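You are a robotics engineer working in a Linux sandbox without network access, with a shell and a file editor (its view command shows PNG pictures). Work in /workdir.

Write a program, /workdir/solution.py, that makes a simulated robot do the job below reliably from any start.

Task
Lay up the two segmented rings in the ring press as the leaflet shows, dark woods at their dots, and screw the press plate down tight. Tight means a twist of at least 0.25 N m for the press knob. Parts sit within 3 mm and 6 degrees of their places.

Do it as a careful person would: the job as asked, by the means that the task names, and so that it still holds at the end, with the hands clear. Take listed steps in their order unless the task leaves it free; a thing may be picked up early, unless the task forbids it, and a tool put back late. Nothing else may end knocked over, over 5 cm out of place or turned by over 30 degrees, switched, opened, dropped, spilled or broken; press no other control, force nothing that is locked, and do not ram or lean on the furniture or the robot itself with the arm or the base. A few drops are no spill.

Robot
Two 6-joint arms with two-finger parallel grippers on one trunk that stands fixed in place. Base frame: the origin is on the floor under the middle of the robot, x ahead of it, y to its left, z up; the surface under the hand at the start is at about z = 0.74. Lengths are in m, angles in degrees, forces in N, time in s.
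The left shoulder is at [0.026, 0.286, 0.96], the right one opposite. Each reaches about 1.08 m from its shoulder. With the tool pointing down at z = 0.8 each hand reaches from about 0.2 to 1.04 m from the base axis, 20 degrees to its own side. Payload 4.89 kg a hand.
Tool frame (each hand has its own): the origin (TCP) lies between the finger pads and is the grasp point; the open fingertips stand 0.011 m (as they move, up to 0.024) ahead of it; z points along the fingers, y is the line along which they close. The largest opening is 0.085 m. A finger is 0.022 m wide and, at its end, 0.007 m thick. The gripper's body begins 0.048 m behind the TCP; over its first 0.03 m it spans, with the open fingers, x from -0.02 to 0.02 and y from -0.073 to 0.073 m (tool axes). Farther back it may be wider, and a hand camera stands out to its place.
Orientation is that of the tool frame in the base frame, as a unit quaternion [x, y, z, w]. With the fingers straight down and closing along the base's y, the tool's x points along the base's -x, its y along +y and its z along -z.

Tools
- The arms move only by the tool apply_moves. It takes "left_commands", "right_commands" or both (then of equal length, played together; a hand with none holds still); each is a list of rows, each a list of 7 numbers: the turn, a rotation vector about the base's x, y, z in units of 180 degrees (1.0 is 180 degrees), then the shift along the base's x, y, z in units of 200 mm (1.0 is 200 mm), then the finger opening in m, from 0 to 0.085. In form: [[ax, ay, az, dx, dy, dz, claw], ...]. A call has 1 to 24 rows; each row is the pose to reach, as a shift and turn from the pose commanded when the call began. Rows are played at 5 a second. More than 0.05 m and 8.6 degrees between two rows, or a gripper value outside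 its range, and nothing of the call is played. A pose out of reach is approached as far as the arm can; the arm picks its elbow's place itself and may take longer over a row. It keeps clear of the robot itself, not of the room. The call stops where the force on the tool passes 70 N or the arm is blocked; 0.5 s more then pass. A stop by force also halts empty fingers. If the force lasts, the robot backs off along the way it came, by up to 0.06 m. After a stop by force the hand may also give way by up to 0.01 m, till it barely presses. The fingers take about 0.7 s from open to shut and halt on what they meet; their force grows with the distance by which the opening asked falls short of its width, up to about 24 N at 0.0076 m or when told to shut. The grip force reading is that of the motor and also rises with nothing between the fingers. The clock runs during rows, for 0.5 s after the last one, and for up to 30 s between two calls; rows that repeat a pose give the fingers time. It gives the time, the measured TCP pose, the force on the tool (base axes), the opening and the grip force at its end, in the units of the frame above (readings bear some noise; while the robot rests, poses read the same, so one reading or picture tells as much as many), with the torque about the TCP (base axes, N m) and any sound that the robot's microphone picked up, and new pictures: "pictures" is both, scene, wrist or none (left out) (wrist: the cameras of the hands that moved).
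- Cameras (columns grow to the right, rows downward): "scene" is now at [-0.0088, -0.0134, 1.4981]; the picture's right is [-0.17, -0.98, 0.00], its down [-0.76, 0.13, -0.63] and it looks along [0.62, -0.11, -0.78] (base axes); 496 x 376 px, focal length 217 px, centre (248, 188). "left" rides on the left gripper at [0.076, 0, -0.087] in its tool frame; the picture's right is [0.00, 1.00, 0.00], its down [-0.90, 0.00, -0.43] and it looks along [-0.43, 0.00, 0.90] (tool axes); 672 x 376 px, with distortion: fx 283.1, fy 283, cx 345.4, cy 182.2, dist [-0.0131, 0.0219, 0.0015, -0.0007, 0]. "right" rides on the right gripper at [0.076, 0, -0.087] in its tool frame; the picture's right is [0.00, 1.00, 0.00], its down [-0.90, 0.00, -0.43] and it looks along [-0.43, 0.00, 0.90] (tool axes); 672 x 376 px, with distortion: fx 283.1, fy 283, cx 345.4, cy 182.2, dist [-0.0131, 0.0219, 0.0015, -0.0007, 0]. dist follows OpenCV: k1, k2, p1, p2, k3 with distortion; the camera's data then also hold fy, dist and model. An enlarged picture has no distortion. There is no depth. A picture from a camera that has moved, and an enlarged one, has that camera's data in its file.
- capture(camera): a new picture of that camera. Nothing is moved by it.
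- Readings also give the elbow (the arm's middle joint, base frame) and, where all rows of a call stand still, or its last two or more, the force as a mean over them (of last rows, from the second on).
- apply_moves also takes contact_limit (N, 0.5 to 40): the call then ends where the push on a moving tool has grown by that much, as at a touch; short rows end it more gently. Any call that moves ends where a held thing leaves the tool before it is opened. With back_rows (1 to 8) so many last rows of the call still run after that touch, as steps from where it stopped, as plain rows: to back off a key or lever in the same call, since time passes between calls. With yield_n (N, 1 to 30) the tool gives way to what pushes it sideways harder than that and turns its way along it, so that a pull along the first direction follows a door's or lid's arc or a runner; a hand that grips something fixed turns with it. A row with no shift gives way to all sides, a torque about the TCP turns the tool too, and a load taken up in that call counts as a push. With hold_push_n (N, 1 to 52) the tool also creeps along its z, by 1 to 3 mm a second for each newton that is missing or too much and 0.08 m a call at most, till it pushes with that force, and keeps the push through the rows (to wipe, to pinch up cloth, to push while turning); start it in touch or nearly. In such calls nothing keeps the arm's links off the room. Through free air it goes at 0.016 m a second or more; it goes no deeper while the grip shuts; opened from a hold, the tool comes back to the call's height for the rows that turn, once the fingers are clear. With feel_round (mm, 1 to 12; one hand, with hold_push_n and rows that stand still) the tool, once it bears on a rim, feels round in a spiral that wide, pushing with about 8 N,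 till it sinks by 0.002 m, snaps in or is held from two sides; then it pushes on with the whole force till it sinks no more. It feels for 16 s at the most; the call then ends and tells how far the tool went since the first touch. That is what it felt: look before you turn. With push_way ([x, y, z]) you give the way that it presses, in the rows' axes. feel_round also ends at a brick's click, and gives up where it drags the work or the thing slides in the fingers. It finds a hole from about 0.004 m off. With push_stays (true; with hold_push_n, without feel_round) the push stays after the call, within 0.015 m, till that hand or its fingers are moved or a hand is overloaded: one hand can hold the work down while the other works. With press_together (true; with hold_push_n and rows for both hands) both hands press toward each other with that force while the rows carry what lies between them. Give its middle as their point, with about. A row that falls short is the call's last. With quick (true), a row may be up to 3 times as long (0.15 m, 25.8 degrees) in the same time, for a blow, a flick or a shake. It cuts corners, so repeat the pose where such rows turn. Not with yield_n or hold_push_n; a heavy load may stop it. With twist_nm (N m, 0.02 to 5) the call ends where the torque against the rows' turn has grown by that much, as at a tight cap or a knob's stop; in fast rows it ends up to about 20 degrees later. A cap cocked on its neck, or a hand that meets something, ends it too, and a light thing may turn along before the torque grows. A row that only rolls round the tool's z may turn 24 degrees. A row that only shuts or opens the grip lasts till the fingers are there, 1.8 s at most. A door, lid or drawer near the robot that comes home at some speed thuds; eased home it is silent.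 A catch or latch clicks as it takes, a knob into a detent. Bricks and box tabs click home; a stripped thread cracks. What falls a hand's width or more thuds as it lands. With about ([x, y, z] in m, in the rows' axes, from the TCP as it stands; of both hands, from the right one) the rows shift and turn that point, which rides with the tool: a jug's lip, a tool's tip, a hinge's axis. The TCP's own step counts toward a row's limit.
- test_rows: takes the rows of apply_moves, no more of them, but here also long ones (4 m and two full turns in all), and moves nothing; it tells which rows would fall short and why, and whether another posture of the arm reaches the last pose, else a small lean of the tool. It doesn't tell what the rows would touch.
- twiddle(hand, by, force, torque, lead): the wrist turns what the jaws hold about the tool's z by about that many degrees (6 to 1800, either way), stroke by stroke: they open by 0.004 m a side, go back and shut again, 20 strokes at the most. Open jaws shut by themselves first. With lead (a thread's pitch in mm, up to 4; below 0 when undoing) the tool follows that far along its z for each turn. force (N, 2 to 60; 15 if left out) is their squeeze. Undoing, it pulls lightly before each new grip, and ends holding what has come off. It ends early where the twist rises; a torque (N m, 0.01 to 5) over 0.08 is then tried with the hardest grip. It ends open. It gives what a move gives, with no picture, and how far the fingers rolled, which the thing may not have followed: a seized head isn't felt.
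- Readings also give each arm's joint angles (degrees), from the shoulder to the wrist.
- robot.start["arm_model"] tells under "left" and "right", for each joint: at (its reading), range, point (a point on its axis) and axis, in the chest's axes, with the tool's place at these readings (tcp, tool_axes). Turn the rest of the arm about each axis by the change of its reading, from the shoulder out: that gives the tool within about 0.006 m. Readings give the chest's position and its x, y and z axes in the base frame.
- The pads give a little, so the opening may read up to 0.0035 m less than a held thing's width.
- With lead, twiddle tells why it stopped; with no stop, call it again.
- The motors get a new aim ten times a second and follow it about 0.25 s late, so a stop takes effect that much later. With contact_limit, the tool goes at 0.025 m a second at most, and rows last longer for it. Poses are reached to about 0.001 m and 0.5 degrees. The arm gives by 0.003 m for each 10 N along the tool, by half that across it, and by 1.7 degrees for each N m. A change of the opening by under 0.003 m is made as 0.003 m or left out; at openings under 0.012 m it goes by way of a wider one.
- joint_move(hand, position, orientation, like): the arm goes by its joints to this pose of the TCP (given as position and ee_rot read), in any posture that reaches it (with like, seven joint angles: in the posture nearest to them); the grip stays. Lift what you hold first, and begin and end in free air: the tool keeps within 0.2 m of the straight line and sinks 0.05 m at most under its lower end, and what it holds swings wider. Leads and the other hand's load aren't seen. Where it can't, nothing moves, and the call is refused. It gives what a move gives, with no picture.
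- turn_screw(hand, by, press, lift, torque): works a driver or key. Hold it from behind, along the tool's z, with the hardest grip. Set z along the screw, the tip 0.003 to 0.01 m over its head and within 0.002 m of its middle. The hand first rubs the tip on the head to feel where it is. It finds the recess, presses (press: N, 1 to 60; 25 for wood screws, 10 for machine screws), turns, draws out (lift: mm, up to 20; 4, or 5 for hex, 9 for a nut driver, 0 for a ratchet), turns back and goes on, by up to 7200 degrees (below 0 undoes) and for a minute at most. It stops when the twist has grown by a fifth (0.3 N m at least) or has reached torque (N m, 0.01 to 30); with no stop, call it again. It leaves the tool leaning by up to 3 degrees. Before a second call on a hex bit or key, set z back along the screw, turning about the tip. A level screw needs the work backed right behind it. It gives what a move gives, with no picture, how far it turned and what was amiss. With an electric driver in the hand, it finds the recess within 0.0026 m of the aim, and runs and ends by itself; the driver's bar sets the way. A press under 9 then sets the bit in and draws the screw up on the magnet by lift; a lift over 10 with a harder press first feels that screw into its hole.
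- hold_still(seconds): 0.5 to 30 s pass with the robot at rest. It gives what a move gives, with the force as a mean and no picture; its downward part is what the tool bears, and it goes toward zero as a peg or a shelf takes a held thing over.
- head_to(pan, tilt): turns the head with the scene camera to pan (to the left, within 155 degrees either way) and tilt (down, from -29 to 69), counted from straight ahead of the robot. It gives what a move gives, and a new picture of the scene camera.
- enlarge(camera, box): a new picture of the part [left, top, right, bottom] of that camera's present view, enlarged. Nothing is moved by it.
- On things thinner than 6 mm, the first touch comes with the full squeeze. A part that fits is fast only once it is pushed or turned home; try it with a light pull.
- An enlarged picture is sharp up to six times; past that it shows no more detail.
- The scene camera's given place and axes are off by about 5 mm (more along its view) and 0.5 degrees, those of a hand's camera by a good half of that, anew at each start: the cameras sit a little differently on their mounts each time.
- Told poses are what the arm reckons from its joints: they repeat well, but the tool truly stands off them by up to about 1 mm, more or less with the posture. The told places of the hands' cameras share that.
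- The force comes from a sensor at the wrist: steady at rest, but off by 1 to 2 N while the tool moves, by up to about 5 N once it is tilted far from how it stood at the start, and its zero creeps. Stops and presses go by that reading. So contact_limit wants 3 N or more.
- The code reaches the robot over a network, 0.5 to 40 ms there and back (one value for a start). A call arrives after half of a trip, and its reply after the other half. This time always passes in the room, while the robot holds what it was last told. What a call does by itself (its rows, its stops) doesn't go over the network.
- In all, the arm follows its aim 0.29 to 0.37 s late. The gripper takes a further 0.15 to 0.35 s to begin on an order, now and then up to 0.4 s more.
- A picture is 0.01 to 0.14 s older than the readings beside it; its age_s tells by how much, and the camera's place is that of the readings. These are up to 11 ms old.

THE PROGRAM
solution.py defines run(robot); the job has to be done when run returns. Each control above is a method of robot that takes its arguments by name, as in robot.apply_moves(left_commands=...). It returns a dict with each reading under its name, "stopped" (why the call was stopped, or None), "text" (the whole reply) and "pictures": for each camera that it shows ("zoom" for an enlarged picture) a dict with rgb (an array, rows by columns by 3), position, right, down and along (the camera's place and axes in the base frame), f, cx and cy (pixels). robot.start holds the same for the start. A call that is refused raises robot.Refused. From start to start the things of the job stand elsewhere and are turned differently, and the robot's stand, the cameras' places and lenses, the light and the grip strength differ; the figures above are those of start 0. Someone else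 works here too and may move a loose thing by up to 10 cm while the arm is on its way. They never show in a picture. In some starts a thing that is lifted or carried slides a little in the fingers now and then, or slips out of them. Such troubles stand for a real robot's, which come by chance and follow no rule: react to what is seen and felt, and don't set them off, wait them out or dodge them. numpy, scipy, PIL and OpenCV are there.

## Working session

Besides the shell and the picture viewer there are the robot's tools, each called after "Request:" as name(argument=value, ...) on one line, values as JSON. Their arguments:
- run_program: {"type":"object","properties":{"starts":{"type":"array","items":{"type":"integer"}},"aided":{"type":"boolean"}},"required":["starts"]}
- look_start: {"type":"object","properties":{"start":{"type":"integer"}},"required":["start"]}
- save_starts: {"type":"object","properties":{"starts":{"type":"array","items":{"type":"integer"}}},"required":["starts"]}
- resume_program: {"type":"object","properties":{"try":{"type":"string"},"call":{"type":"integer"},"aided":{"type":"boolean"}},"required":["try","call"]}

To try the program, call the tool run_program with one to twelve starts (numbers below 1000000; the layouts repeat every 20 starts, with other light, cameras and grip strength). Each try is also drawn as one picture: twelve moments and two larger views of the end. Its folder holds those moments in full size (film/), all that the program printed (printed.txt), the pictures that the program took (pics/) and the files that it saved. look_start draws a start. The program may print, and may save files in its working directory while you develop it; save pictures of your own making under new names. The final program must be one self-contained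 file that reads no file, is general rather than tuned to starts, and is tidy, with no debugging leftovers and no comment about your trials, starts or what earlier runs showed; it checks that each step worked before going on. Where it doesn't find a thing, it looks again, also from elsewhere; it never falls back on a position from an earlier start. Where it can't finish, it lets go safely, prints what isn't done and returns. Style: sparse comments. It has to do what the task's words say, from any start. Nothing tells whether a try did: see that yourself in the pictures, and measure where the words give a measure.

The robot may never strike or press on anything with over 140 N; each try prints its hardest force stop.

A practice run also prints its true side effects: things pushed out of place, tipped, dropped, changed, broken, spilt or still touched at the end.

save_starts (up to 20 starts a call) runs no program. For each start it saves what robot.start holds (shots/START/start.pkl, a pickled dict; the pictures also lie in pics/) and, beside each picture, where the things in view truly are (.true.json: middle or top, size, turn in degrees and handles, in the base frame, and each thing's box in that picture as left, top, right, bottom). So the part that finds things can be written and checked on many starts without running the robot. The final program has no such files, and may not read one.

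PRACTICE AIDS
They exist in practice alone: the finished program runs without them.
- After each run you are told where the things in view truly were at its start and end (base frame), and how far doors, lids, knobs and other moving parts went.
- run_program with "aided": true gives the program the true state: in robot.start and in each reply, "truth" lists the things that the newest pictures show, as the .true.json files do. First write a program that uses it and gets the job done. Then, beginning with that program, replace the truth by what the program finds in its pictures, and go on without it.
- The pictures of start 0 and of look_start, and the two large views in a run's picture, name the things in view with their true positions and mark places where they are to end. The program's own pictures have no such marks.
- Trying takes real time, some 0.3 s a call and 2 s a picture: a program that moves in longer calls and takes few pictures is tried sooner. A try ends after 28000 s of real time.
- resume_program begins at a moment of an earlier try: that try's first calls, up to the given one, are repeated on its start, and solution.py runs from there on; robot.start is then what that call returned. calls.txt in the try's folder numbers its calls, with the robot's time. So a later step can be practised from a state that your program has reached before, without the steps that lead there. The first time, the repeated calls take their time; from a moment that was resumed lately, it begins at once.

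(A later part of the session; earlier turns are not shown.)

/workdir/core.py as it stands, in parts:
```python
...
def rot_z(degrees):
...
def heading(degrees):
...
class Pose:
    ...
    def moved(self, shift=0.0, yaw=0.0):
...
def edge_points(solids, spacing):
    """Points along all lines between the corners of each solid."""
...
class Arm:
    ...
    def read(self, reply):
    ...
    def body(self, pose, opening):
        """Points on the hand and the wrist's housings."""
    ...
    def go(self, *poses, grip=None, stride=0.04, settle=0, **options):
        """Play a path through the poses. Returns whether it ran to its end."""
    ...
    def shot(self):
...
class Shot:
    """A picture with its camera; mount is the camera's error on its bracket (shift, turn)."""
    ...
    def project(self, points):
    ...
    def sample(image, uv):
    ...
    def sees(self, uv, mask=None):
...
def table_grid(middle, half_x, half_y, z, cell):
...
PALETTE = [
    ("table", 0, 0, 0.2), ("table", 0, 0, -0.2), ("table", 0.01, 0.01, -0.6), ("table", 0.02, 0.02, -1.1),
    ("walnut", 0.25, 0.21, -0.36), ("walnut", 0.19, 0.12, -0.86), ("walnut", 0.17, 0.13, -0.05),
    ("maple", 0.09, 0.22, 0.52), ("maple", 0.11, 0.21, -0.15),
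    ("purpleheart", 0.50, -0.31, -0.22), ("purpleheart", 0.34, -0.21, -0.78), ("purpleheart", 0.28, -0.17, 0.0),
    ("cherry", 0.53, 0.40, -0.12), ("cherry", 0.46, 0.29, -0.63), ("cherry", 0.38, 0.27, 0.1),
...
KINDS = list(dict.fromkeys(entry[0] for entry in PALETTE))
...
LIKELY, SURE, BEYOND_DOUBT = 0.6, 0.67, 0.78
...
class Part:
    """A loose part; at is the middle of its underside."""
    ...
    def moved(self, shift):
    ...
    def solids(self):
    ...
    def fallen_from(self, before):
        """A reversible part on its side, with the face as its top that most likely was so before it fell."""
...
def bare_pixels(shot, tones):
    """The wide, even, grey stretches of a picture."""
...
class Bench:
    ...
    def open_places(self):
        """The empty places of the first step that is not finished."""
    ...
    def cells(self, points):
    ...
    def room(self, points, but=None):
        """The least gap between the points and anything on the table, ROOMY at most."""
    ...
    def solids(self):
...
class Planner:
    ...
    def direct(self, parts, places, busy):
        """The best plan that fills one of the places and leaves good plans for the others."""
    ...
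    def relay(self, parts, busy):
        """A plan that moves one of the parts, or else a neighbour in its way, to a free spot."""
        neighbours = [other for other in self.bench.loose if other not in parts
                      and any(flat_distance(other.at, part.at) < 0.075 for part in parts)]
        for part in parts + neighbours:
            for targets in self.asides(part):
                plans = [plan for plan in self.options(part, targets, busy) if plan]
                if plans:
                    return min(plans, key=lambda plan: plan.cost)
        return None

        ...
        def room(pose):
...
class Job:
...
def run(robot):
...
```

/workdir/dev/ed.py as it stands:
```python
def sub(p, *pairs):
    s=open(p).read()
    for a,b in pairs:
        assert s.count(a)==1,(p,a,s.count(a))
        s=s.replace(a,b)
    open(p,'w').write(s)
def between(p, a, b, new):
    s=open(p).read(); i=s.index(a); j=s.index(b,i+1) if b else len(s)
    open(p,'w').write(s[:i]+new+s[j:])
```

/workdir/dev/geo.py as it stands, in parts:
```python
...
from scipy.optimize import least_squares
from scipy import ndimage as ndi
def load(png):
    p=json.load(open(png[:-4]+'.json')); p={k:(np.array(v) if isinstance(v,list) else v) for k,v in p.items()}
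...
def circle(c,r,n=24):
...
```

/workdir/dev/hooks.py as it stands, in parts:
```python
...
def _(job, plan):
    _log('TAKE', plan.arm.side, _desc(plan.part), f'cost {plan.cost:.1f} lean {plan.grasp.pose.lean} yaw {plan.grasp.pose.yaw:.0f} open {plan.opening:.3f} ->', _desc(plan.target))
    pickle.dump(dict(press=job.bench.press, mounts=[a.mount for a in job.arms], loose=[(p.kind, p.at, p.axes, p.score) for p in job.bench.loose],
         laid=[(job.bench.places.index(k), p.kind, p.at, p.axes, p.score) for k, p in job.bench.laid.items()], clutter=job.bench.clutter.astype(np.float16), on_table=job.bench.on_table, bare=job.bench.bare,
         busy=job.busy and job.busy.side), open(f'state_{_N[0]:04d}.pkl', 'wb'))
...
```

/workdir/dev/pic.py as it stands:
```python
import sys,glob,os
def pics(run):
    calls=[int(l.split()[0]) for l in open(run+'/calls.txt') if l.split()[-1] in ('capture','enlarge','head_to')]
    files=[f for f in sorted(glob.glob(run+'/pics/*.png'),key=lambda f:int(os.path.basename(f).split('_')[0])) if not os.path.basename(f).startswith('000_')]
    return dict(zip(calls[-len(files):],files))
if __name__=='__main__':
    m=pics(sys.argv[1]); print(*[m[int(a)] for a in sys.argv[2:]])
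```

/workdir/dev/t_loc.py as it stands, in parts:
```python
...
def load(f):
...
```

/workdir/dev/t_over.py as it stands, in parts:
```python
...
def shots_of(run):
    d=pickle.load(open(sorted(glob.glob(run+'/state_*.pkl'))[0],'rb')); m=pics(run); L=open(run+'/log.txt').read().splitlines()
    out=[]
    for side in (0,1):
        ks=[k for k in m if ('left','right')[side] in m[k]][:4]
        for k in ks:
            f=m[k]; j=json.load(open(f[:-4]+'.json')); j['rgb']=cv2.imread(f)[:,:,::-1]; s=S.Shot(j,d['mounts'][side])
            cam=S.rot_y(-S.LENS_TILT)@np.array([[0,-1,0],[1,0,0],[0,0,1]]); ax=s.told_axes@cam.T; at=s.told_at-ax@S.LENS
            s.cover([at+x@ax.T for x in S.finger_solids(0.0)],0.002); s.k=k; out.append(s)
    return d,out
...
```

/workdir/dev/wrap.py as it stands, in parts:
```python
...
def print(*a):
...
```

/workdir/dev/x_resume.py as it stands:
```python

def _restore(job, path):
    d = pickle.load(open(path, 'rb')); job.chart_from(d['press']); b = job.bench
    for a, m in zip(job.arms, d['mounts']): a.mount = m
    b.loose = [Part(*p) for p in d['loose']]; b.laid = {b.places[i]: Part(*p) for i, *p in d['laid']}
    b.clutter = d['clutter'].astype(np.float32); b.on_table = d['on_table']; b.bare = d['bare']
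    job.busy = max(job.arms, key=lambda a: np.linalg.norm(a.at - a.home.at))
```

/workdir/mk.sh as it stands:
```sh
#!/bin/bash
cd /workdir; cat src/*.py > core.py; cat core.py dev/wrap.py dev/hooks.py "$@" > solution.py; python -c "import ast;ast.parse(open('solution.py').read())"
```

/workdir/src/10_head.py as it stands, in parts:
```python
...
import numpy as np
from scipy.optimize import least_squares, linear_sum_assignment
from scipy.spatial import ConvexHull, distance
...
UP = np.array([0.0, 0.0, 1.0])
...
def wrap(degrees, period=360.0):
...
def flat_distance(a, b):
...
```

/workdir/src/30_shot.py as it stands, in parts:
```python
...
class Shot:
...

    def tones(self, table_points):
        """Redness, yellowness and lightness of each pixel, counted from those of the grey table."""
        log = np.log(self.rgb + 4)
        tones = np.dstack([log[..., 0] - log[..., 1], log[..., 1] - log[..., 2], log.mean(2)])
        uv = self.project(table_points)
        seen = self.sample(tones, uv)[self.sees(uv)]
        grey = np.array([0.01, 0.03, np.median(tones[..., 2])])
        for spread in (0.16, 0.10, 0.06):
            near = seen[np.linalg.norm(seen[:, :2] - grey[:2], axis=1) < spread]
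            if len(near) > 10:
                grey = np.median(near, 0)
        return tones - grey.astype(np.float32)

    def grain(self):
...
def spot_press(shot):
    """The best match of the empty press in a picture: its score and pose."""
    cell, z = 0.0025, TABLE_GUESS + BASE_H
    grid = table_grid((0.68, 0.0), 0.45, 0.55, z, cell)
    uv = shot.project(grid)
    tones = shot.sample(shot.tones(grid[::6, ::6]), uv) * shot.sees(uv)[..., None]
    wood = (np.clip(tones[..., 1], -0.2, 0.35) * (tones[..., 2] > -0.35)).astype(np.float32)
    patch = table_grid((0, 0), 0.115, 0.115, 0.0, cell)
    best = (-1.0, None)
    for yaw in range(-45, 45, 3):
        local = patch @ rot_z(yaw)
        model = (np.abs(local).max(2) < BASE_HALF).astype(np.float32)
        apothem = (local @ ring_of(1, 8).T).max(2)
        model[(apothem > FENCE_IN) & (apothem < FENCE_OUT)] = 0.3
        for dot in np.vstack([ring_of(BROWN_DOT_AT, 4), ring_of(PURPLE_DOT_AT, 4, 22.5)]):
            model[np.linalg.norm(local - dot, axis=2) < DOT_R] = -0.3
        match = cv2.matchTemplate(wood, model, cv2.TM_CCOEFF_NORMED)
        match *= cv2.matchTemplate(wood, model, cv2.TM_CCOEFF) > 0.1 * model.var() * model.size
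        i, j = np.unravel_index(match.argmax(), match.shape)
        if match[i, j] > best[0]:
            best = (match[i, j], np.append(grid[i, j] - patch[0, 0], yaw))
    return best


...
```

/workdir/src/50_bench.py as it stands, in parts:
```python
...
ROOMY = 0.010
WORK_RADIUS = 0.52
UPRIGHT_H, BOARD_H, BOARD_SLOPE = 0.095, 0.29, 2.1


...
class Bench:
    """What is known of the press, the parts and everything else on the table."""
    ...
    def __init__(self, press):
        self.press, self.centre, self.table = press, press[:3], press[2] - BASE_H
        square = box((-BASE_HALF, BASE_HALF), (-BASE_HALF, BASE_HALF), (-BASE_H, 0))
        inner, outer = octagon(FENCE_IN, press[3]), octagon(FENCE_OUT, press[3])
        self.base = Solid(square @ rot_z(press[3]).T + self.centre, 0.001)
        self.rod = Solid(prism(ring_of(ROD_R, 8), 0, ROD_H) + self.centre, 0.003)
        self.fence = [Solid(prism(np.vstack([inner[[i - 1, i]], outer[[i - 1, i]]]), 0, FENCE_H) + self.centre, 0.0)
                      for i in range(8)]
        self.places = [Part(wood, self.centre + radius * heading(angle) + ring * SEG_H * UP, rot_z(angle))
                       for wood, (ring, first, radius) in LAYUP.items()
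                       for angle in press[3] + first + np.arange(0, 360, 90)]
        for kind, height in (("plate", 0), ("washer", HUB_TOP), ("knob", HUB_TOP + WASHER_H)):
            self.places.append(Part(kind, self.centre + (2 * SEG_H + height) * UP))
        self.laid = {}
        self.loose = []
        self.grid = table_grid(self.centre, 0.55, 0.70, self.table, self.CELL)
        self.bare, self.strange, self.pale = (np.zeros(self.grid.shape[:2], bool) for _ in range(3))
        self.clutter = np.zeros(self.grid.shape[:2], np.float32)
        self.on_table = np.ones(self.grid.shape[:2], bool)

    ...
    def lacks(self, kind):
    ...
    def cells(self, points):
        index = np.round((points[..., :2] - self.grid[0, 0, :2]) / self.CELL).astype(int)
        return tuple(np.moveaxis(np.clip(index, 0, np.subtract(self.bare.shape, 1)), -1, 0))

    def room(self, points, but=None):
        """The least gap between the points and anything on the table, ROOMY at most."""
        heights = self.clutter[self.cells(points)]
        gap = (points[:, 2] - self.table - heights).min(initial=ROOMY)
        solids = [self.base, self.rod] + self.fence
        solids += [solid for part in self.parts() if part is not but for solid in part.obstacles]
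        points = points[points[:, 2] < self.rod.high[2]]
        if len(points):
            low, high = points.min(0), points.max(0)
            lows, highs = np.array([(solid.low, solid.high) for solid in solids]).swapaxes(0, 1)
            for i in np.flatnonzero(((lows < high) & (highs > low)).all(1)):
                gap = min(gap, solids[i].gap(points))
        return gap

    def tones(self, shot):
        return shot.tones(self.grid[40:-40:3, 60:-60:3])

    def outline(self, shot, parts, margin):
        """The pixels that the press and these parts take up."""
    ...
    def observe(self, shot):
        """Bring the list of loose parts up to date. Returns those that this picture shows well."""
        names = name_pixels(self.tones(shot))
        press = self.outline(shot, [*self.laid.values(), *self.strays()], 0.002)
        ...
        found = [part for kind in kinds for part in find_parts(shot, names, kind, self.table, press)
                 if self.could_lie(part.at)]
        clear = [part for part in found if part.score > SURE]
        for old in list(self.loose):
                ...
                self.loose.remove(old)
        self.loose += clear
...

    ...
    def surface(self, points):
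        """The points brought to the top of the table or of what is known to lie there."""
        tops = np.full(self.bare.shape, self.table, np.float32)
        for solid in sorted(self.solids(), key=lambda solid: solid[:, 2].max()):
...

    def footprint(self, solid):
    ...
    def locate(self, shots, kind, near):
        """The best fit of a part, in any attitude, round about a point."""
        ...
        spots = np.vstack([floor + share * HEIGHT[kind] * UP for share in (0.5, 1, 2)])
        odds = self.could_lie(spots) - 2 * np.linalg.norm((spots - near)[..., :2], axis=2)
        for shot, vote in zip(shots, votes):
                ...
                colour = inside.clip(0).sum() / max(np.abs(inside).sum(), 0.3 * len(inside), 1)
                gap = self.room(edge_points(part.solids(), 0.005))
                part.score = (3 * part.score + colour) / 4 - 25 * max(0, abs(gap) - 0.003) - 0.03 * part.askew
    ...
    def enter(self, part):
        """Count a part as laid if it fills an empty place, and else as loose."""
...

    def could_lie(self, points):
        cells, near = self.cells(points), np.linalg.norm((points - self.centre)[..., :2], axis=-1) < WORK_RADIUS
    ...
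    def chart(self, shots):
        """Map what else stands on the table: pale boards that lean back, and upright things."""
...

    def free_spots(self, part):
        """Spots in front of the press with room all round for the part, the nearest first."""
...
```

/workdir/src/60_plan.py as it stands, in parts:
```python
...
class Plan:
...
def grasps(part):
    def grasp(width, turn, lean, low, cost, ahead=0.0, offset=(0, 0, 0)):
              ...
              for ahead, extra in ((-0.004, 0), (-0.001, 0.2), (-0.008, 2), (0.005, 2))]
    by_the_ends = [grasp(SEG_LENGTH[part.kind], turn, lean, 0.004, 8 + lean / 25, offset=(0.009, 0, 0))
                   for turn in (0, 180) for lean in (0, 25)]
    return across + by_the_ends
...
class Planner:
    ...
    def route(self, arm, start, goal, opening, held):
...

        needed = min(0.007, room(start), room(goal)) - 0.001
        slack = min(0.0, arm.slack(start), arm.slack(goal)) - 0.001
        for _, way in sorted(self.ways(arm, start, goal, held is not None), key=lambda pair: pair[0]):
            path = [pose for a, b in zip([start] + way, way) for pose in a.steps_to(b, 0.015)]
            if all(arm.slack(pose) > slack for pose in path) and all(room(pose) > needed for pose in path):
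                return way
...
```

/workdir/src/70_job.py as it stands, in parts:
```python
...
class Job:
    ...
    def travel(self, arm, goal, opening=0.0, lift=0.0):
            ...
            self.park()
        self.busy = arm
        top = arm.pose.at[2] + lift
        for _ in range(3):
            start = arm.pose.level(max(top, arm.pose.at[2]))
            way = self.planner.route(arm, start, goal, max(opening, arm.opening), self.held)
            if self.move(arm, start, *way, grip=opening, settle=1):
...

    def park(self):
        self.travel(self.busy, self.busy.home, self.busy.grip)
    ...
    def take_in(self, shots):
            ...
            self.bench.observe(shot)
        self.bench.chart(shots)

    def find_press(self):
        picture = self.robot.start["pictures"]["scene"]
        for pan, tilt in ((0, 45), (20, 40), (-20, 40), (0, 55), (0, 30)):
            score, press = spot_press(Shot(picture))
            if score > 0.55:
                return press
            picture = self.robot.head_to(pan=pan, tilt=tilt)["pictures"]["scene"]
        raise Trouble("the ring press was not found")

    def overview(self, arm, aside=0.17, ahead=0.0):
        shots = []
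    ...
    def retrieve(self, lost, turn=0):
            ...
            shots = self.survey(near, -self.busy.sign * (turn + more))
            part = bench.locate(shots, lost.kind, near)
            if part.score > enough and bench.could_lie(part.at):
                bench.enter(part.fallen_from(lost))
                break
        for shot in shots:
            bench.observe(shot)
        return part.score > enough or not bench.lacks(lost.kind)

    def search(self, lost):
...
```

```bash
cd /workdir && cat > /tmp/c1.py <<'EOF'
import sys; sys.path[:0]=['/workdir','/workdir/dev']
from core import *
import glob, json, pickle, os
np.set_printoptions(precision=2,suppress=True,linewidth=200)
def mode(v):
    v=v[::max(1,len(v)//800)]; n=(distance.cdist(v[:,:2],v[:,:2])<0.04).sum(1); g=v[n.argmax()]
    for s in (0.06,0.06): g=np.median(v[np.linalg.norm(v[:,:2]-g[:2],axis=1)<s],0)
    return g
rows=[]; cols={}
for d in sorted(glob.glob('shots/*'),key=lambda d:int(d[6:])):
    st=pickle.load(open(d+'/start.pkl','rb')); out=[]
    for cam in ('left','right','scene'):
        s=Shot(st['pictures'][cam]); T=json.load(open(f'{d}/pics/000_{cam}.true.json'))['things']
        log=np.log(s.rgb+4); t=np.dstack([log[...,0]-log[...,1],log[...,1]-log[...,2],log.mean(2)])
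        g=table_grid((0.55,0.05),0.25,0.3,0.74,0.01); uv=s.project(g); v=s.sample(t,uv)[s.sees(uv)]; v=v[v[:,2]>np.percentile(v[:,2],25)]
        m=mode(v); out.append(m)
        if cam!='scene':
          for th in T:
            k=next((k for k in KINDS if k in th['name'] and 'spacer' not in th['name']),None)
            if k:
                p=np.array(th['centre']); p[2]=th['foot_top_z'][1]
                if k=='washer': p[0]+=0.009
                if k=='plate': p[0]-=0.045; p[2]=0.752
                if k=='knob': p[0]+=0.011
                uv=s.project(p[None]); 
                if s.sees(uv).all() and uv[0,1]<200: cols.setdefault(k,[]).append([*(s.sample(t,uv)[0]-m),*m,int(d[6:]),s.sample(s.rgb,uv)[0].max()])
    rows.append(out)
R=np.array(rows)
for i,c in enumerate(('left','right','scene')): print(c,'min',R[:,i].min(0),'max',R[:,i].max(0),'sd',R[:,i].std(0),'mean',R[:,i].mean(0))
print('left-right sd',(R[:,0]-R[:,1]).std(0))
for k,v in cols.items():
    v=np.array(v); print(k,len(v),'med',np.median(v[:,:3],0),'p2',np.percentile(v[:,:3],2,0),'p98',np.percentile(v[:,:3],98,0),'max',v[:,7].max())
pickle.dump(cols,open('/tmp/cols.pkl','wb'))
im=np.full((700,1300,3),255,np.uint8)
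C=dict(walnut=(0,60,100),maple=(0,200,200),purpleheart=(200,0,200),cherry=(0,120,255),knob=(0,0,255),washer=(200,120,0),plate=(0,160,0),table=(0,0,0))
for k,v in cols.items():
    for r in v: cv2.circle(im,(int(100+r[0]*450),int(400-r[1]*550)),2,C[k],-1); cv2.circle(im,(int(750+r[1]*400+200),int(350-r[2]*250)),2,C[k],-1)
for e in PALETTE: cv2.circle(im,(int(100+e[1]*450),int(400-e[2]*550)),8,C[e[0]],2); cv2.circle(im,(int(950+e[2]*400),int(350-e[3]*250)),8,C[e[0]],2)
for r in R[:,:2].reshape(-1,3): cv2.drawMarker(im,(int(100+r[0]*450),int(400-r[1]*550)),(90,90,90),0,5)
cv2.imwrite('/tmp/a.png',im)
EOF
OMP_NUM_THREADS=1 python /tmp/c1.py
```

```text
left min [-0.08 -0.08  4.3 ] max [0.09 0.1  4.99] sd [0.03 0.04 0.13] mean [-0.    0.02  4.7 ]
right min [-0.06 -0.08  4.5 ] max [0.16 0.4  5.09] sd [0.03 0.05 0.13] mean [-0.    0.02  4.72]
scene min [-0.08 -0.08  4.47] max [0.13 0.1  5.06] sd [0.04 0.03 0.11] mean [-0.01  0.02  4.72]
left-right sd [0.04 0.04 0.11]
walnut 350 med [ 0.26  0.22 -0.48] p2 [ 0.18  0.12 -0.64] p98 [ 0.29  0.27 -0.21] max 132.30897521972656
maple 368 med [0.11 0.24 0.41] p2 [0.1  0.2  0.31] p98 [0.12 0.26 0.51] max 254.35499572753906
purpleheart 306 med [ 0.5  -0.31 -0.31] p2 [ 0.39 -0.36 -0.5 ] p98 [ 0.55 -0.24 -0.14] max 143.61209106445312
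cherry 231 med [ 0.54  0.41 -0.21] p2 [ 0.47  0.3  -0.35] p98 [ 0.56  0.45 -0.06] max 203.4774932861328
```

View /tmp/a.png

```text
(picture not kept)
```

```bash
cd /workdir && cp -r src /tmp/src_v3 && python - <<'EOF'
import sys; sys.path.insert(0,'dev')
from ed import *
sub('src/30_shot.py',('''    def tones(self, table_points):
        """Redness, yellowness and lightness of each pixel, counted from those of the grey table."""
        log = np.log(self.rgb + 4)
        tones = np.dstack([log[..., 0] - log[..., 1], log[..., 1] - log[..., 2], log.mean(2)])
        uv = self.project(table_points)
        seen = self.sample(tones, uv)[self.sees(uv)]
        grey = np.array([0.01, 0.03, np.median(tones[..., 2])])
        for spread in (0.16, 0.10, 0.06):
            near = seen[np.linalg.norm(seen[:, :2] - grey[:2], axis=1) < spread]
            if len(near) > 10:
                grey = np.median(near, 0)
        return tones - grey.astype(np.float32)
''','''    def tones(self, table_points, mask=None):
        """Redness, yellowness and lightness of each pixel, counted from the commonest greyish tone of the table."""
        log = np.log(self.rgb + 4)
        tones = np.dstack([log[..., 0] - log[..., 1], log[..., 1] - log[..., 2], log.mean(2)])
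        uv = self.project(table_points)
        seen = self.sample(tones, uv)[self.sees(uv, mask)]
        if len(seen) < 30:
            seen = tones[::16, ::16].reshape(-1, 3)
        alike = distance.cdist(seen[:, :2], seen[:, :2]) < 0.04
        grey = seen[(alike.sum(1) * np.exp(-(seen[:, :2] ** 2).sum(1) / 0.25 ** 2)).argmax()]
        for _ in range(2):
            grey = np.median(seen[np.linalg.norm(seen[:, :2] - grey[:2], axis=1) < 0.06], 0)
        return tones - grey
'''),("shot.tones(grid[::6, ::6])","shot.tones(grid[::10, ::10])"))
sub('src/50_bench.py',("        return shot.tones(self.grid[40:-40:3, 60:-60:3])","        return shot.tones(self.grid[40:-40:4, 60:-60:4], self.outline(shot, self.laid.values(), 0.005))"))
EOF
./mk.sh; cat /tmp/src_v3/*.py > /tmp/core_old.py; cat > /tmp/c2.py <<'EOF'
import sys; sys.path[:0]=['/workdir','/workdir/dev','/tmp']
from t_over import *
import core_old as O
np.set_printoptions(precision=2,suppress=True,linewidth=200)
def one(run):
    d,shots=shots_of(run); b=S.Bench(d['press']); G=[];H=[]
    for s in shots:
        log=np.log(s.rgb[0,0]+4); t=np.array([log[0]-log[1],log[1]-log[2],log.mean()])
        G.append(t-b.tones(s)[0,0]); H.append(t-O.Shot.tones(s,b.grid[40:-40:3,60:-60:3])[0,0])
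        b.observe(s)
    G,H=np.array(G),np.array(H); b.chart(shots)
    return f'{run[5:]} n {len(b.loose)} L {np.median(G[:4],0)} ptp {np.ptp(G[:4],axis=0)} R {np.median(G[4:],0)} ptp {np.ptp(G[4:],axis=0)} old-new {np.abs(G-H).max(0)}'
from multiprocessing import Pool
cv2.setNumThreads(0)
print('\n'.join(Pool(2).map(one,sys.argv[1:])))
EOF
OMP_NUM_THREADS=1 python /tmp/c2.py runs/019_* runs/021_* runs/022_* runs/023_* runs/028_*
```

```text
019_start11 n 19 L [0.01 0.06 4.84] ptp [0.01 0.01 0.22] R [-0.02  0.01  4.85] ptp [0.   0.01 0.26] old-new [0.   0.   0.01]
019_start12 n 19 L [0.02 0.04 4.83] ptp [0.01 0.01 0.17] R [0.06 0.07 4.8 ] ptp [0.   0.01 0.13] old-new [0.   0.   0.01]
019_start13 n 19 L [-0.02  0.02  4.56] ptp [0.   0.01 0.2 ] R [0.01 0.05 4.48] ptp [0.   0.01 0.25] old-new [0.   0.   0.01]
019_start3 n 19 L [0.01 0.03 4.56] ptp [0.01 0.01 0.27] R [-0.    0.04  4.47] ptp [0.   0.   0.18] old-new [0.   0.   0.01]
021_start10 n 20 L [0.03 0.   4.57] ptp [0.01 0.01 0.2 ] R [-0.05 -0.04  4.51] ptp [0.   0.01 0.13] old-new [0.   0.   0.01]
021_start14 n 19 L [0.01 0.07 4.53] ptp [0.01 0.01 0.26] R [0.05 0.1  4.62] ptp [0.   0.01 0.22] old-new [0.   0.   0.01]
021_start15 n 19 L [0.02 0.02 4.46] ptp [0.01 0.01 0.22] R [-0.01  0.03  4.5 ] ptp [0.   0.01 0.21] old-new [0.   0.   0.01]
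021_start3 n 19 L [0.01 0.03 4.56] ptp [0.   0.01 0.27] R [-0.    0.04  4.48] ptp [0.   0.   0.18] old-new [0.   0.   0.01]
022_start16 n 19 L [-0.05 -0.08  4.75] ptp [0.01 0.01 0.18] R [-0.04 -0.07  4.84] ptp [0.   0.01 0.2 ] old-new [0.   0.   0.01]
022_start17 n 19 L [-0.02 -0.01  4.62] ptp [0.01 0.01 0.19] R [0.02 0.03 4.54] ptp [0.   0.01 0.18] old-new [0.   0.   0.01]
022_start18 n 19 L [-0.01  0.07  4.53] ptp [0.   0.01 0.19] R [-0.01  0.05  4.44] ptp [0.   0.01 0.18] old-new [0.   0.   0.01]
022_start19 n 19 L [0.05 0.04 4.59] ptp [0.01 0.01 0.25] R [0.   0.02 4.55] ptp [0.   0.01 0.26] old-new [0.   0.   0.02]
023_start16 n 19 L [-0.05 -0.08  4.75] ptp [0.01 0.01 0.19] R [-0.04 -0.07  4.84] ptp [0.   0.01 0.2 ] old-new [0.   0.   0.01]
023_start17 n 19 L [-0.02 -0.01  4.62] ptp [0.   0.01 0.19] R [0.02 0.03 4.54] ptp [0.   0.01 0.18] old-new [0.   0.   0.01]
023_start18 n 19 L [-0.01  0.07  4.53] ptp [0.   0.01 0.19] R [-0.01  0.05  4.43] ptp [0.   0.01 0.18] old-new [0.   0.   0.01]
023_start20 n 19 L [-0.06 -0.01  4.72] ptp [0.01 0.01 0.21] R [-0.04 -0.01  4.63] ptp [0.   0.   0.24] old-new [0.   0.   0.01]
028_start121 n 19 L [ 0.01 -0.01  4.84] ptp [0.   0.01 0.18] R [ 0.   -0.01  4.69] ptp [0.   0.01 0.28] old-new [0.   0.   0.01]
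028_start122 n 19 L [-0.01  0.01  4.64] ptp [0.01 0.01 0.14] R [-0.    0.02  4.61] ptp [0.01 0.01 0.25] old-new [0.   0.   0.01]
028_start124 n 19 L [-0.04 -0.02  5.03] ptp [0.   0.01 0.35] R [ 0.   -0.01  4.65] ptp [0.   0.01 0.18] old-new [0.   0.   0.01]
028_start125 n 19 L [-0.13 -0.08  4.71] ptp [0.   0.01 0.17] R [-0.04  0.    4.7 ] ptp [0.   0.01 0.23] old-new [0.11 0.22 0.02]
028_start126 n 19 L [-0.03 -0.    4.72] ptp [0.01 0.02 0.28] R [-0.02 -0.    4.7 ] ptp [0.   0.01 0.15] old-new [0.   0.   0.01]
028_start127 n 19 L [0.   0.04 4.62] ptp [0.   0.01 0.17] R [0.   0.03 4.62] ptp [0.   0.01 0.27] old-new [0.   0.   0.01]
```

```bash
cd /workdir && cat > /tmp/m2.py <<'EOF'
import sys; sys.path[:0]=['/workdir','/workdir/dev']
from t_over import *
def shots_in(f):
    out=[]
    for s in pickle.load(open(f,'rb'))['shots']:
        o=S.Shot.__new__(S.Shot); o.__dict__=dict(s); o.rgb=o.rgb.astype(np.float32); out.append(o)
    return out
if __name__=='__main__':
    d,ov=shots_of('runs/028_start122'); b=S.Bench(d['press'])
    sh=shots_in('runs/028_start122/locate_0118.pkl')+shots_in('runs/028_start122/locate_0124.pkl'); ims=[]
    for s in sh:
        im=np.uint8(s.rgb[:,:,::-1]).copy(); m=S.bare_pixels(s,b.tones(s))>0; im[m]=im[m]*0.7+[0,60,0]; ims.append(im)
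    cv2.imwrite('/tmp/a.png',np.vstack([np.hstack(ims[i::3]) for i in range(3)]))
EOF
OMP_NUM_THREADS=1 python /tmp/m2.py; python - <<'EOF'
import json
for t in json.load(open('/workdir/shots/202/pics/000_left.true.json'))['things']:
    if 'segment' not in t['name']: print(t['name'],t['centre'],t['size'],t['yaw'],t['foot_top_z'])
EOF
```

```text
(no output)
```

View /tmp/a.png

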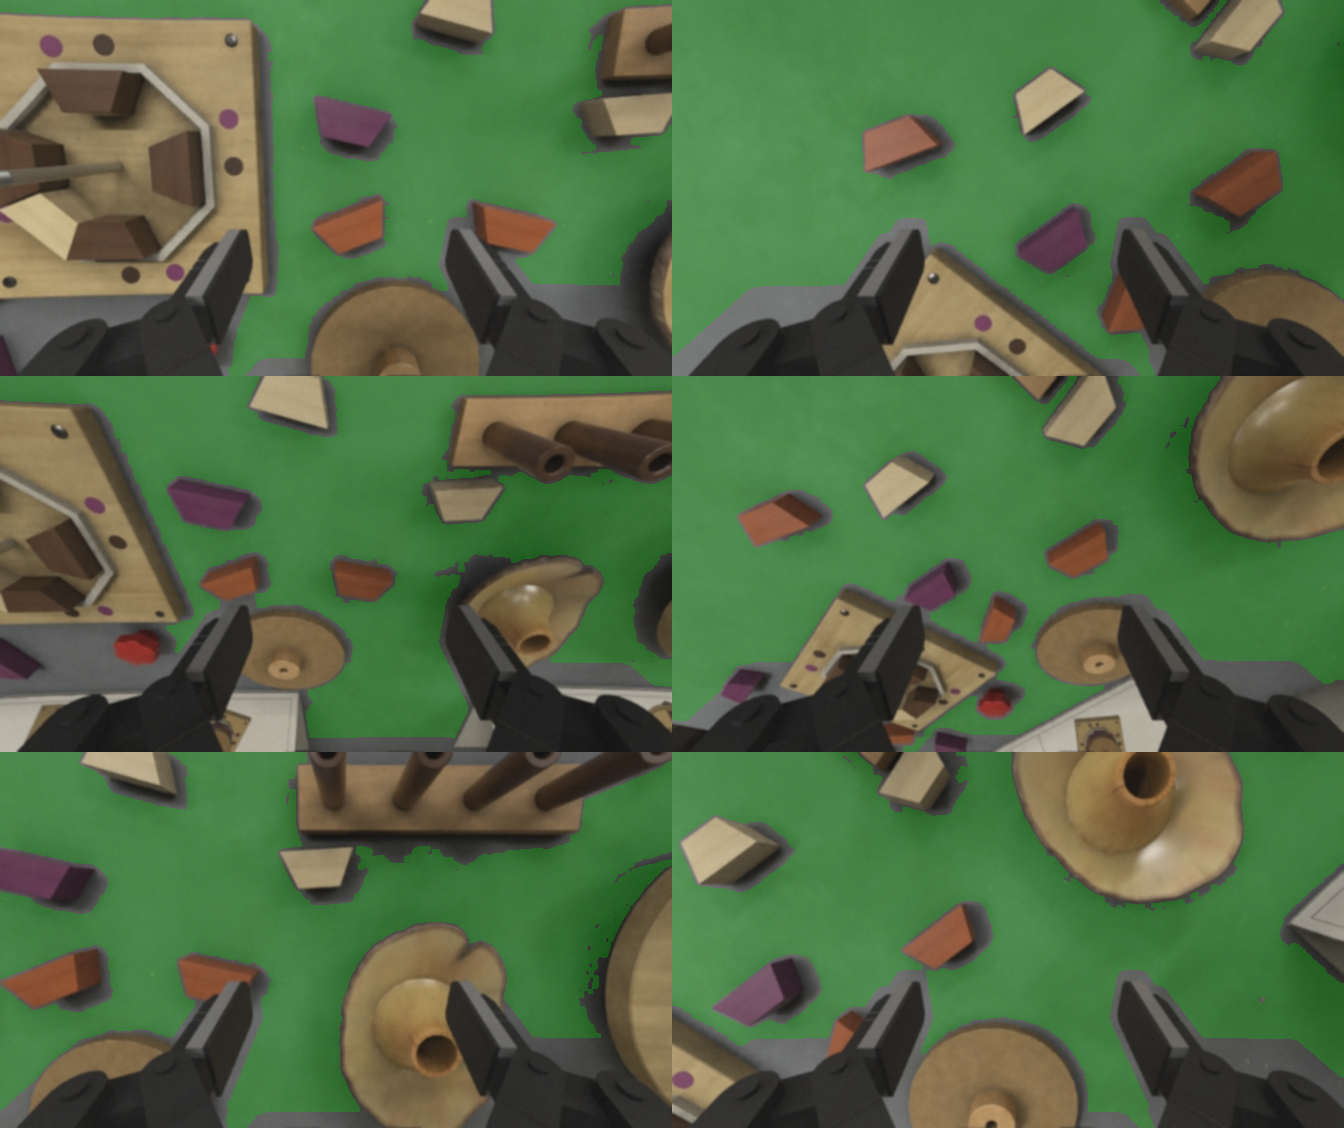

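```bash
cd /workdir && cat > dev/t_moved.py <<'EOF'
import sys; sys.path[:0]=['/workdir','/workdir/dev']
from core import *
import pickle, time, glob
exec(open('/workdir/dev/x_resume.py').read())
class R: pass
def job_of(state):
    n=int(state.split('start')[1].split('/')[0]); r=R(); r.start=pickle.load(open(f'/workdir/shots/{n%20}/start.pkl','rb'))
    job=Job(r); _restore(job,state); return job
def one(state):
    job=job_of(state); b=job.bench; rng=np.random.default_rng(len(state)+int(b.centre[0]*1e5)); out=[]
    kinds=[p.kind for p in b.open_places()]
    if not kinds: return out
    for _ in range(40):
        parts=[p for p in b.loose if p.kind==kinds[0] and p.score>0.67 and not p.askew]
        if not parts or len(out)>=2: break
        p=parts[rng.integers(len(parts))]; q=Part(p.kind,p.at+rng.uniform(0.05,0.10)*heading(rng.uniform(0,360)),rot_z(p.yaw+rng.uniform(-10,10)),0.9)
        pts=edge_points(q.solids(),0.005); pts[:,2]=b.table+0.009
        if b.room(pts,but=p)<0.008 or not b.on_table[b.cells(pts)].all(): continue
        old=b.loose; b.loose=[o for o in old if o is not p]+[q]
        t0=time.process_time(); pl=job.planner.direct([q],b.open_places(),None); how='direct'
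        if not pl: pl=job.planner.relay([q],None); how='none' if not pl else 'relay' if getattr(pl,'part',None) is q else 'neighbour'
        out.append((how,state,q.kind,q.at-b.centre,q.yaw,q.at,time.process_time()-t0)); b.loose=old
    return out
if __name__=='__main__':
    from multiprocessing import Pool
    from collections import Counter
    states=[s for r in sys.argv[1:] for s in sorted(glob.glob(r+'/state_*.pkl'))]
    Rr=[o for r in Pool(2).map(one,states) for o in r]; pickle.dump(Rr,open('/tmp/moved.pkl','wb'))
    print(Counter(o[0] for o in Rr))
    for o in Rr:
        if o[0] in('none','neighbour'): print(o[0],o[1][5:],o[2],np.round(o[3][:2],3),round(o[4]),np.round(o[5][:2],3),round(o[6],1))
EOF
time OMP_NUM_THREADS=1 python dev/t_moved.py runs/028_start12{1,4,6,7} runs/021_* runs/019_start1{1,2,3} | tail -40
```

```text
Counter({'direct': 565, 'relay': 9, 'neighbour': 2, 'none': 2})
neighbour 021_start15/state_0037.pkl walnut [-0.006  0.358] 144 [0.715 0.302] 0.7
neighbour 021_start15/state_0062.pkl walnut [-0.006  0.358] 144 [0.715 0.302] 0.7
none 021_start15/state_0228.pkl cherry [0.29 0.4 ] 7 [1.01  0.344] 0.1
none 021_start15/state_0241.pkl cherry [0.29 0.4 ] 7 [1.01  0.344] 0.1
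real	0m16.796s
user	0m30.359s
sys	0m0.356s
```

```bash
cd /workdir && python - <<'EOF'
import sys; sys.path.insert(0,'dev')
from ed import *
sub('src/50_bench.py',
('''UPRIGHT_H, BOARD_H, BOARD_SLOPE = 0.095, 0.29, 2.1
''','''LEVELS = np.arange(0.0, 0.1, 0.01)[:, None, None]
LOW_H, UPRIGHT_H, BOARD_H, BOARD_SLOPE = 0.045, 0.095, 0.29, 2.1
'''),
('''        self.bare, self.strange, self.pale = (np.zeros(self.grid.shape[:2], bool) for _ in range(3))
''','''        self.empty, self.strange, self.pale = (np.zeros((len(LEVELS), *self.grid.shape[:2]), bool) for _ in range(3))
'''),
("np.subtract(self.bare.shape, 1)","np.subtract(self.clutter.shape, 1)"),
("np.full(self.bare.shape, self.table, np.float32)","np.full_like(self.clutter, self.table)"),
('''    def room(self, points, but=None):
        """The least gap between the points and anything on the table, ROOMY at most."""
        heights = self.clutter[self.cells(points)]
''','''    def room(self, points, but=None, clutter=True):
        """The least gap between the points and anything on the table, ROOMY at most."""
        heights = self.clutter[self.cells(points)] * clutter
'''),
("                 if self.could_lie(part.at)]\n        clear","                 if self.credible(part)]\n        clear"),
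("odds = self.could_lie(spots) - 2","odds = self.could_lie(spots, LOW_H) - 2"),
("self.room(edge_points(part.solids(), 0.005))","self.room(edge_points(part.solids(), 0.005), clutter=False)"),
)
between('src/50_bench.py','    def could_lie(self, points):','    def free_spots(self, part):','''    def could_lie(self, points, clutter):
        cells, near = self.cells(points), np.linalg.norm((points - self.centre)[..., :2], axis=-1) < WORK_RADIUS
        return near & self.on_table[cells] & (self.clutter[cells] <= clutter)

    def credible(self, part):
        return self.could_lie(part.at, LOW_H * (part.score > BEYOND_DOUBT))

    def chart(self, shots=()):
        """Map what else stands on the table. Space is empty where a picture shows the bare table behind it."""
        sure = [part for part in self.parts() if part.score > SURE]
        for shot in shots:
            tones, uv = self.tones(shot), shot.project(self.grid + LEVELS[..., None] * UP)
            self.empty |= shot.sees(uv) & (shot.sample(bare_pixels(shot, tones), uv) > 0)
            seen, tone = shot.sees(uv, self.outline(shot, sure, 0.008)), shot.sample(tones, uv)
            self.strange |= seen & (np.linalg.norm(tone * [1, 1, 0.2], axis=-1) > 0.07)
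            self.pale |= seen & (np.linalg.norm(tone[..., :2], axis=-1) < 0.2) & (tone[..., 2] > -0.3)
        bare, filled = self.empty[0], self.strange & ~self.empty
        self.on_table = np.maximum.accumulate(bare, 0) & ndimage.grey_closing(bare.sum(0) * self.CELL > 0.15, 15)
        footprints = np.zeros(bare.shape, np.uint8)
        for corners in [self.base.corners] + [solid for part in sure for solid in part.solids()]:
            cv2.fillConvexPoly(footprints, self.footprint(corners), 1)
        unknown = ndimage.maximum_filter(footprints, 5) == 0
        other = ndimage.grey_opening(filled[0] & self.on_table & unknown, 5)
        blobs = ndimage.label(other)[0]
        other &= (np.bincount(blobs.ravel()) * self.CELL ** 2 > 0.004)[blobs]

        # Pale things are boards that lean back. The others may overhang their feet.
        board = cv2.blur(np.float32(other & self.pale[0]), (19, 19)) > 0.35 * cv2.blur(np.float32(other), (19, 19))
        heights = np.zeros_like(self.clutter)
        for i in range(1, len(heights)):
            before = heights[i - 1]
            rising = np.where(board[i], np.minimum(before + BOARD_SLOPE * self.CELL, BOARD_H), np.maximum(before, UPRIGHT_H))
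            heights[i] = np.where(other[i], rising, before * ~bare[i] * (before > UPRIGHT_H + 0.005))
        upright = ndimage.maximum_filter(other & ~board, 9) & ~board & (heights < UPRIGHT_H + 0.005)
        tops = (filled * (LEVELS + 0.01)).max(0)
        self.clutter = np.float32(ndimage.maximum_filter(np.where(upright, tops * unknown, heights), 3))
        self.loose = [part for part in self.loose if self.credible(part)]

''')
sub('src/10_head.py',("from scipy.optimize","from scipy import ndimage\nfrom scipy.optimize"))
sub('src/60_plan.py',
('''        needed = min(0.007, room(start), room(goal)) - 0.001
        slack''','''        def clear(pose):
            near_an_end = min(gap + 0.25 * np.linalg.norm(pose.at - end.at) for gap, end in zip(gaps, (start, goal)))
            return room(pose) + 0.001 > max(min(0.007, *gaps), min(0.002, near_an_end))

        gaps = room(start), room(goal)
        slack'''),
("all(room(pose) > needed for pose in path)","all(map(clear, path))"),
('''offset=(0.009, 0, 0))
                   for turn in (0, 180) for lean in (0, 25)]''','''offset=(out, 0, 0))
                   for turn in (0, 180) for lean in (0, 25, -25) for out in (0.009, 0.005)]'''),
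("0.004, 8 + lean / 25,","0.004, 10 + abs(lean) / 25 - 220 * out,"),
)
sub('src/70_job.py',
('''        self.busy = arm
        top = arm.pose.at[2] + lift
''','''        self.busy = arm
        if not self.held and abs(opening - arm.opening) > 0.003:
            self.set_fingers(arm, opening)
        top = arm.pose.at[2] + lift
'''),
('''    def park(self):''','''    def set_fingers(self, arm, opening):
        """Open or shut the empty hand, first lifting it as far as the fingers need."""
        for rise in np.arange(0, 0.2, 0.02):
            pose = arm.pose.moved(rise * UP)
            if all(self.bench.room(arm.body(pose, width)) > 0.004 for width in np.linspace(arm.opening, opening, 5)):
                break
        if rise:
            arm.go(pose)
        arm.go(grip=opening)

    def park(self):'''),
('''            part = bench.locate(shots, lost.kind, near)
            if part.score > enough and bench.could_lie(part.at):
                bench.enter(part.fallen_from(lost))
                break
        for shot in shots:
            bench.observe(shot)
        return part.score > enough or not bench.lacks(lost.kind)
''','''            bench.chart(shots)
            part = bench.locate(shots, lost.kind, near)
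            found = part.score > enough and bench.credible(part)
            if found:
                bench.enter(part.fallen_from(lost))
            for shot in shots:
                bench.observe(shot)
            bench.chart()
            if found or not bench.lacks(lost.kind):
                return True
        return False
'''))
sub('dev/wrap.py',("bare=job.bench.bare,","vox=[np.packbits(v) for v in (job.bench.empty, job.bench.strange, job.bench.pale)],"))
sub('dev/x_resume.py',("; b.bare = d['bare']","\n    if 'vox' in d: b.empty, b.strange, b.pale = (np.unpackbits(v)[:b.empty.size].reshape(b.empty.shape) > 0 for v in d['vox'])"))
EOF
./mk.sh; cat > /tmp/m3.py <<'EOF'
import sys; sys.path[:0]=['/workdir','/workdir/dev','/tmp']
from t_moved import *
from m2 import shots_in, shots_of
def pic(b):
    im=cv2.applyColorMap(np.uint8(np.clip(b.clutter*2000,0,255)),cv2.COLORMAP_JET); im[b.clutter==0]=0; im[(b.clutter==0)&b.on_table]=70
    for p in b.parts():
        for s in p.solids(): cv2.polylines(im,[b.footprint(s)],True,(255,255,255))
    return cv2.resize(im[200:30:-1,270:60:-1],None,fx=3,fy=3,interpolation=0)
if __name__=='__main__':
    run='runs/028_start122'; job=job_of(run+'/state_0109.pkl'); b=job.bench; ims=[pic(b)]
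    d,ov=shots_of(run); b0=Bench(d['press'])
    for s in ov: b0.observe(s)
    t=time.process_time(); b0.chart(ov); print(time.process_time()-t); ims.append(pic(b0))
    b.empty,b.strange,b.pale,b.clutter=b0.empty,b0.strange,b0.pale,b0.clutter
    b.loose=[p for p in b.loose if flat_distance(p.at,(.656,.322))>0.01]
    for f in ('0118','0124'):
        sh=shots_in(f'{run}/locate_{f}.pkl'); b.chart(sh); 
        if f=='0118':
            p=b.locate(sh,'maple',np.array([.656,.322,.75])); print(p.at,p.score,b.credible(p),b.clutter[b.cells(p.at)]); b.enter(p)
        for s in sh: b.observe(s)
        b.chart(); ims.append(pic(b)); p=min(b.loose,key=lambda p:flat_distance(p.at,(.635,.414))); print(p.at,p.score)
        for pl in (job.planner.direct([p],b.open_places(),None),job.planner.relay([p],None)): print(pl and (pl.part.at,pl.cost,pl.grasp.pose,pl.opening))
    cv2.imwrite('/tmp/a.png',np.vstack([np.hstack(ims[:2]),np.hstack(ims[2:])]))
EOF
OMP_NUM_THREADS=1 python /tmp/m3.py
```

```text
Traceback (most recent call last):
  File "<stdin>", line 116, in <module>
  File "/workdir/dev/ed.py", line 4, in sub
    assert s.count(a)==1,(p,a,s.count(a))
           ^^^^^^^^^^^^^
AssertionError: ('dev/wrap.py', 'bare=job.bench.bare,', 0)
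Traceback (most recent call last):
  File "/tmp/m3.py", line 3, in <module>
    from m2 import shots_in, shots_of
  File "/workdir/dev/m2.py", line 6, in <module>
    x1=np.load('x1.npy')
FileNotFoundError: [Errno 2] No such file or directory: 'x1.npy'
```

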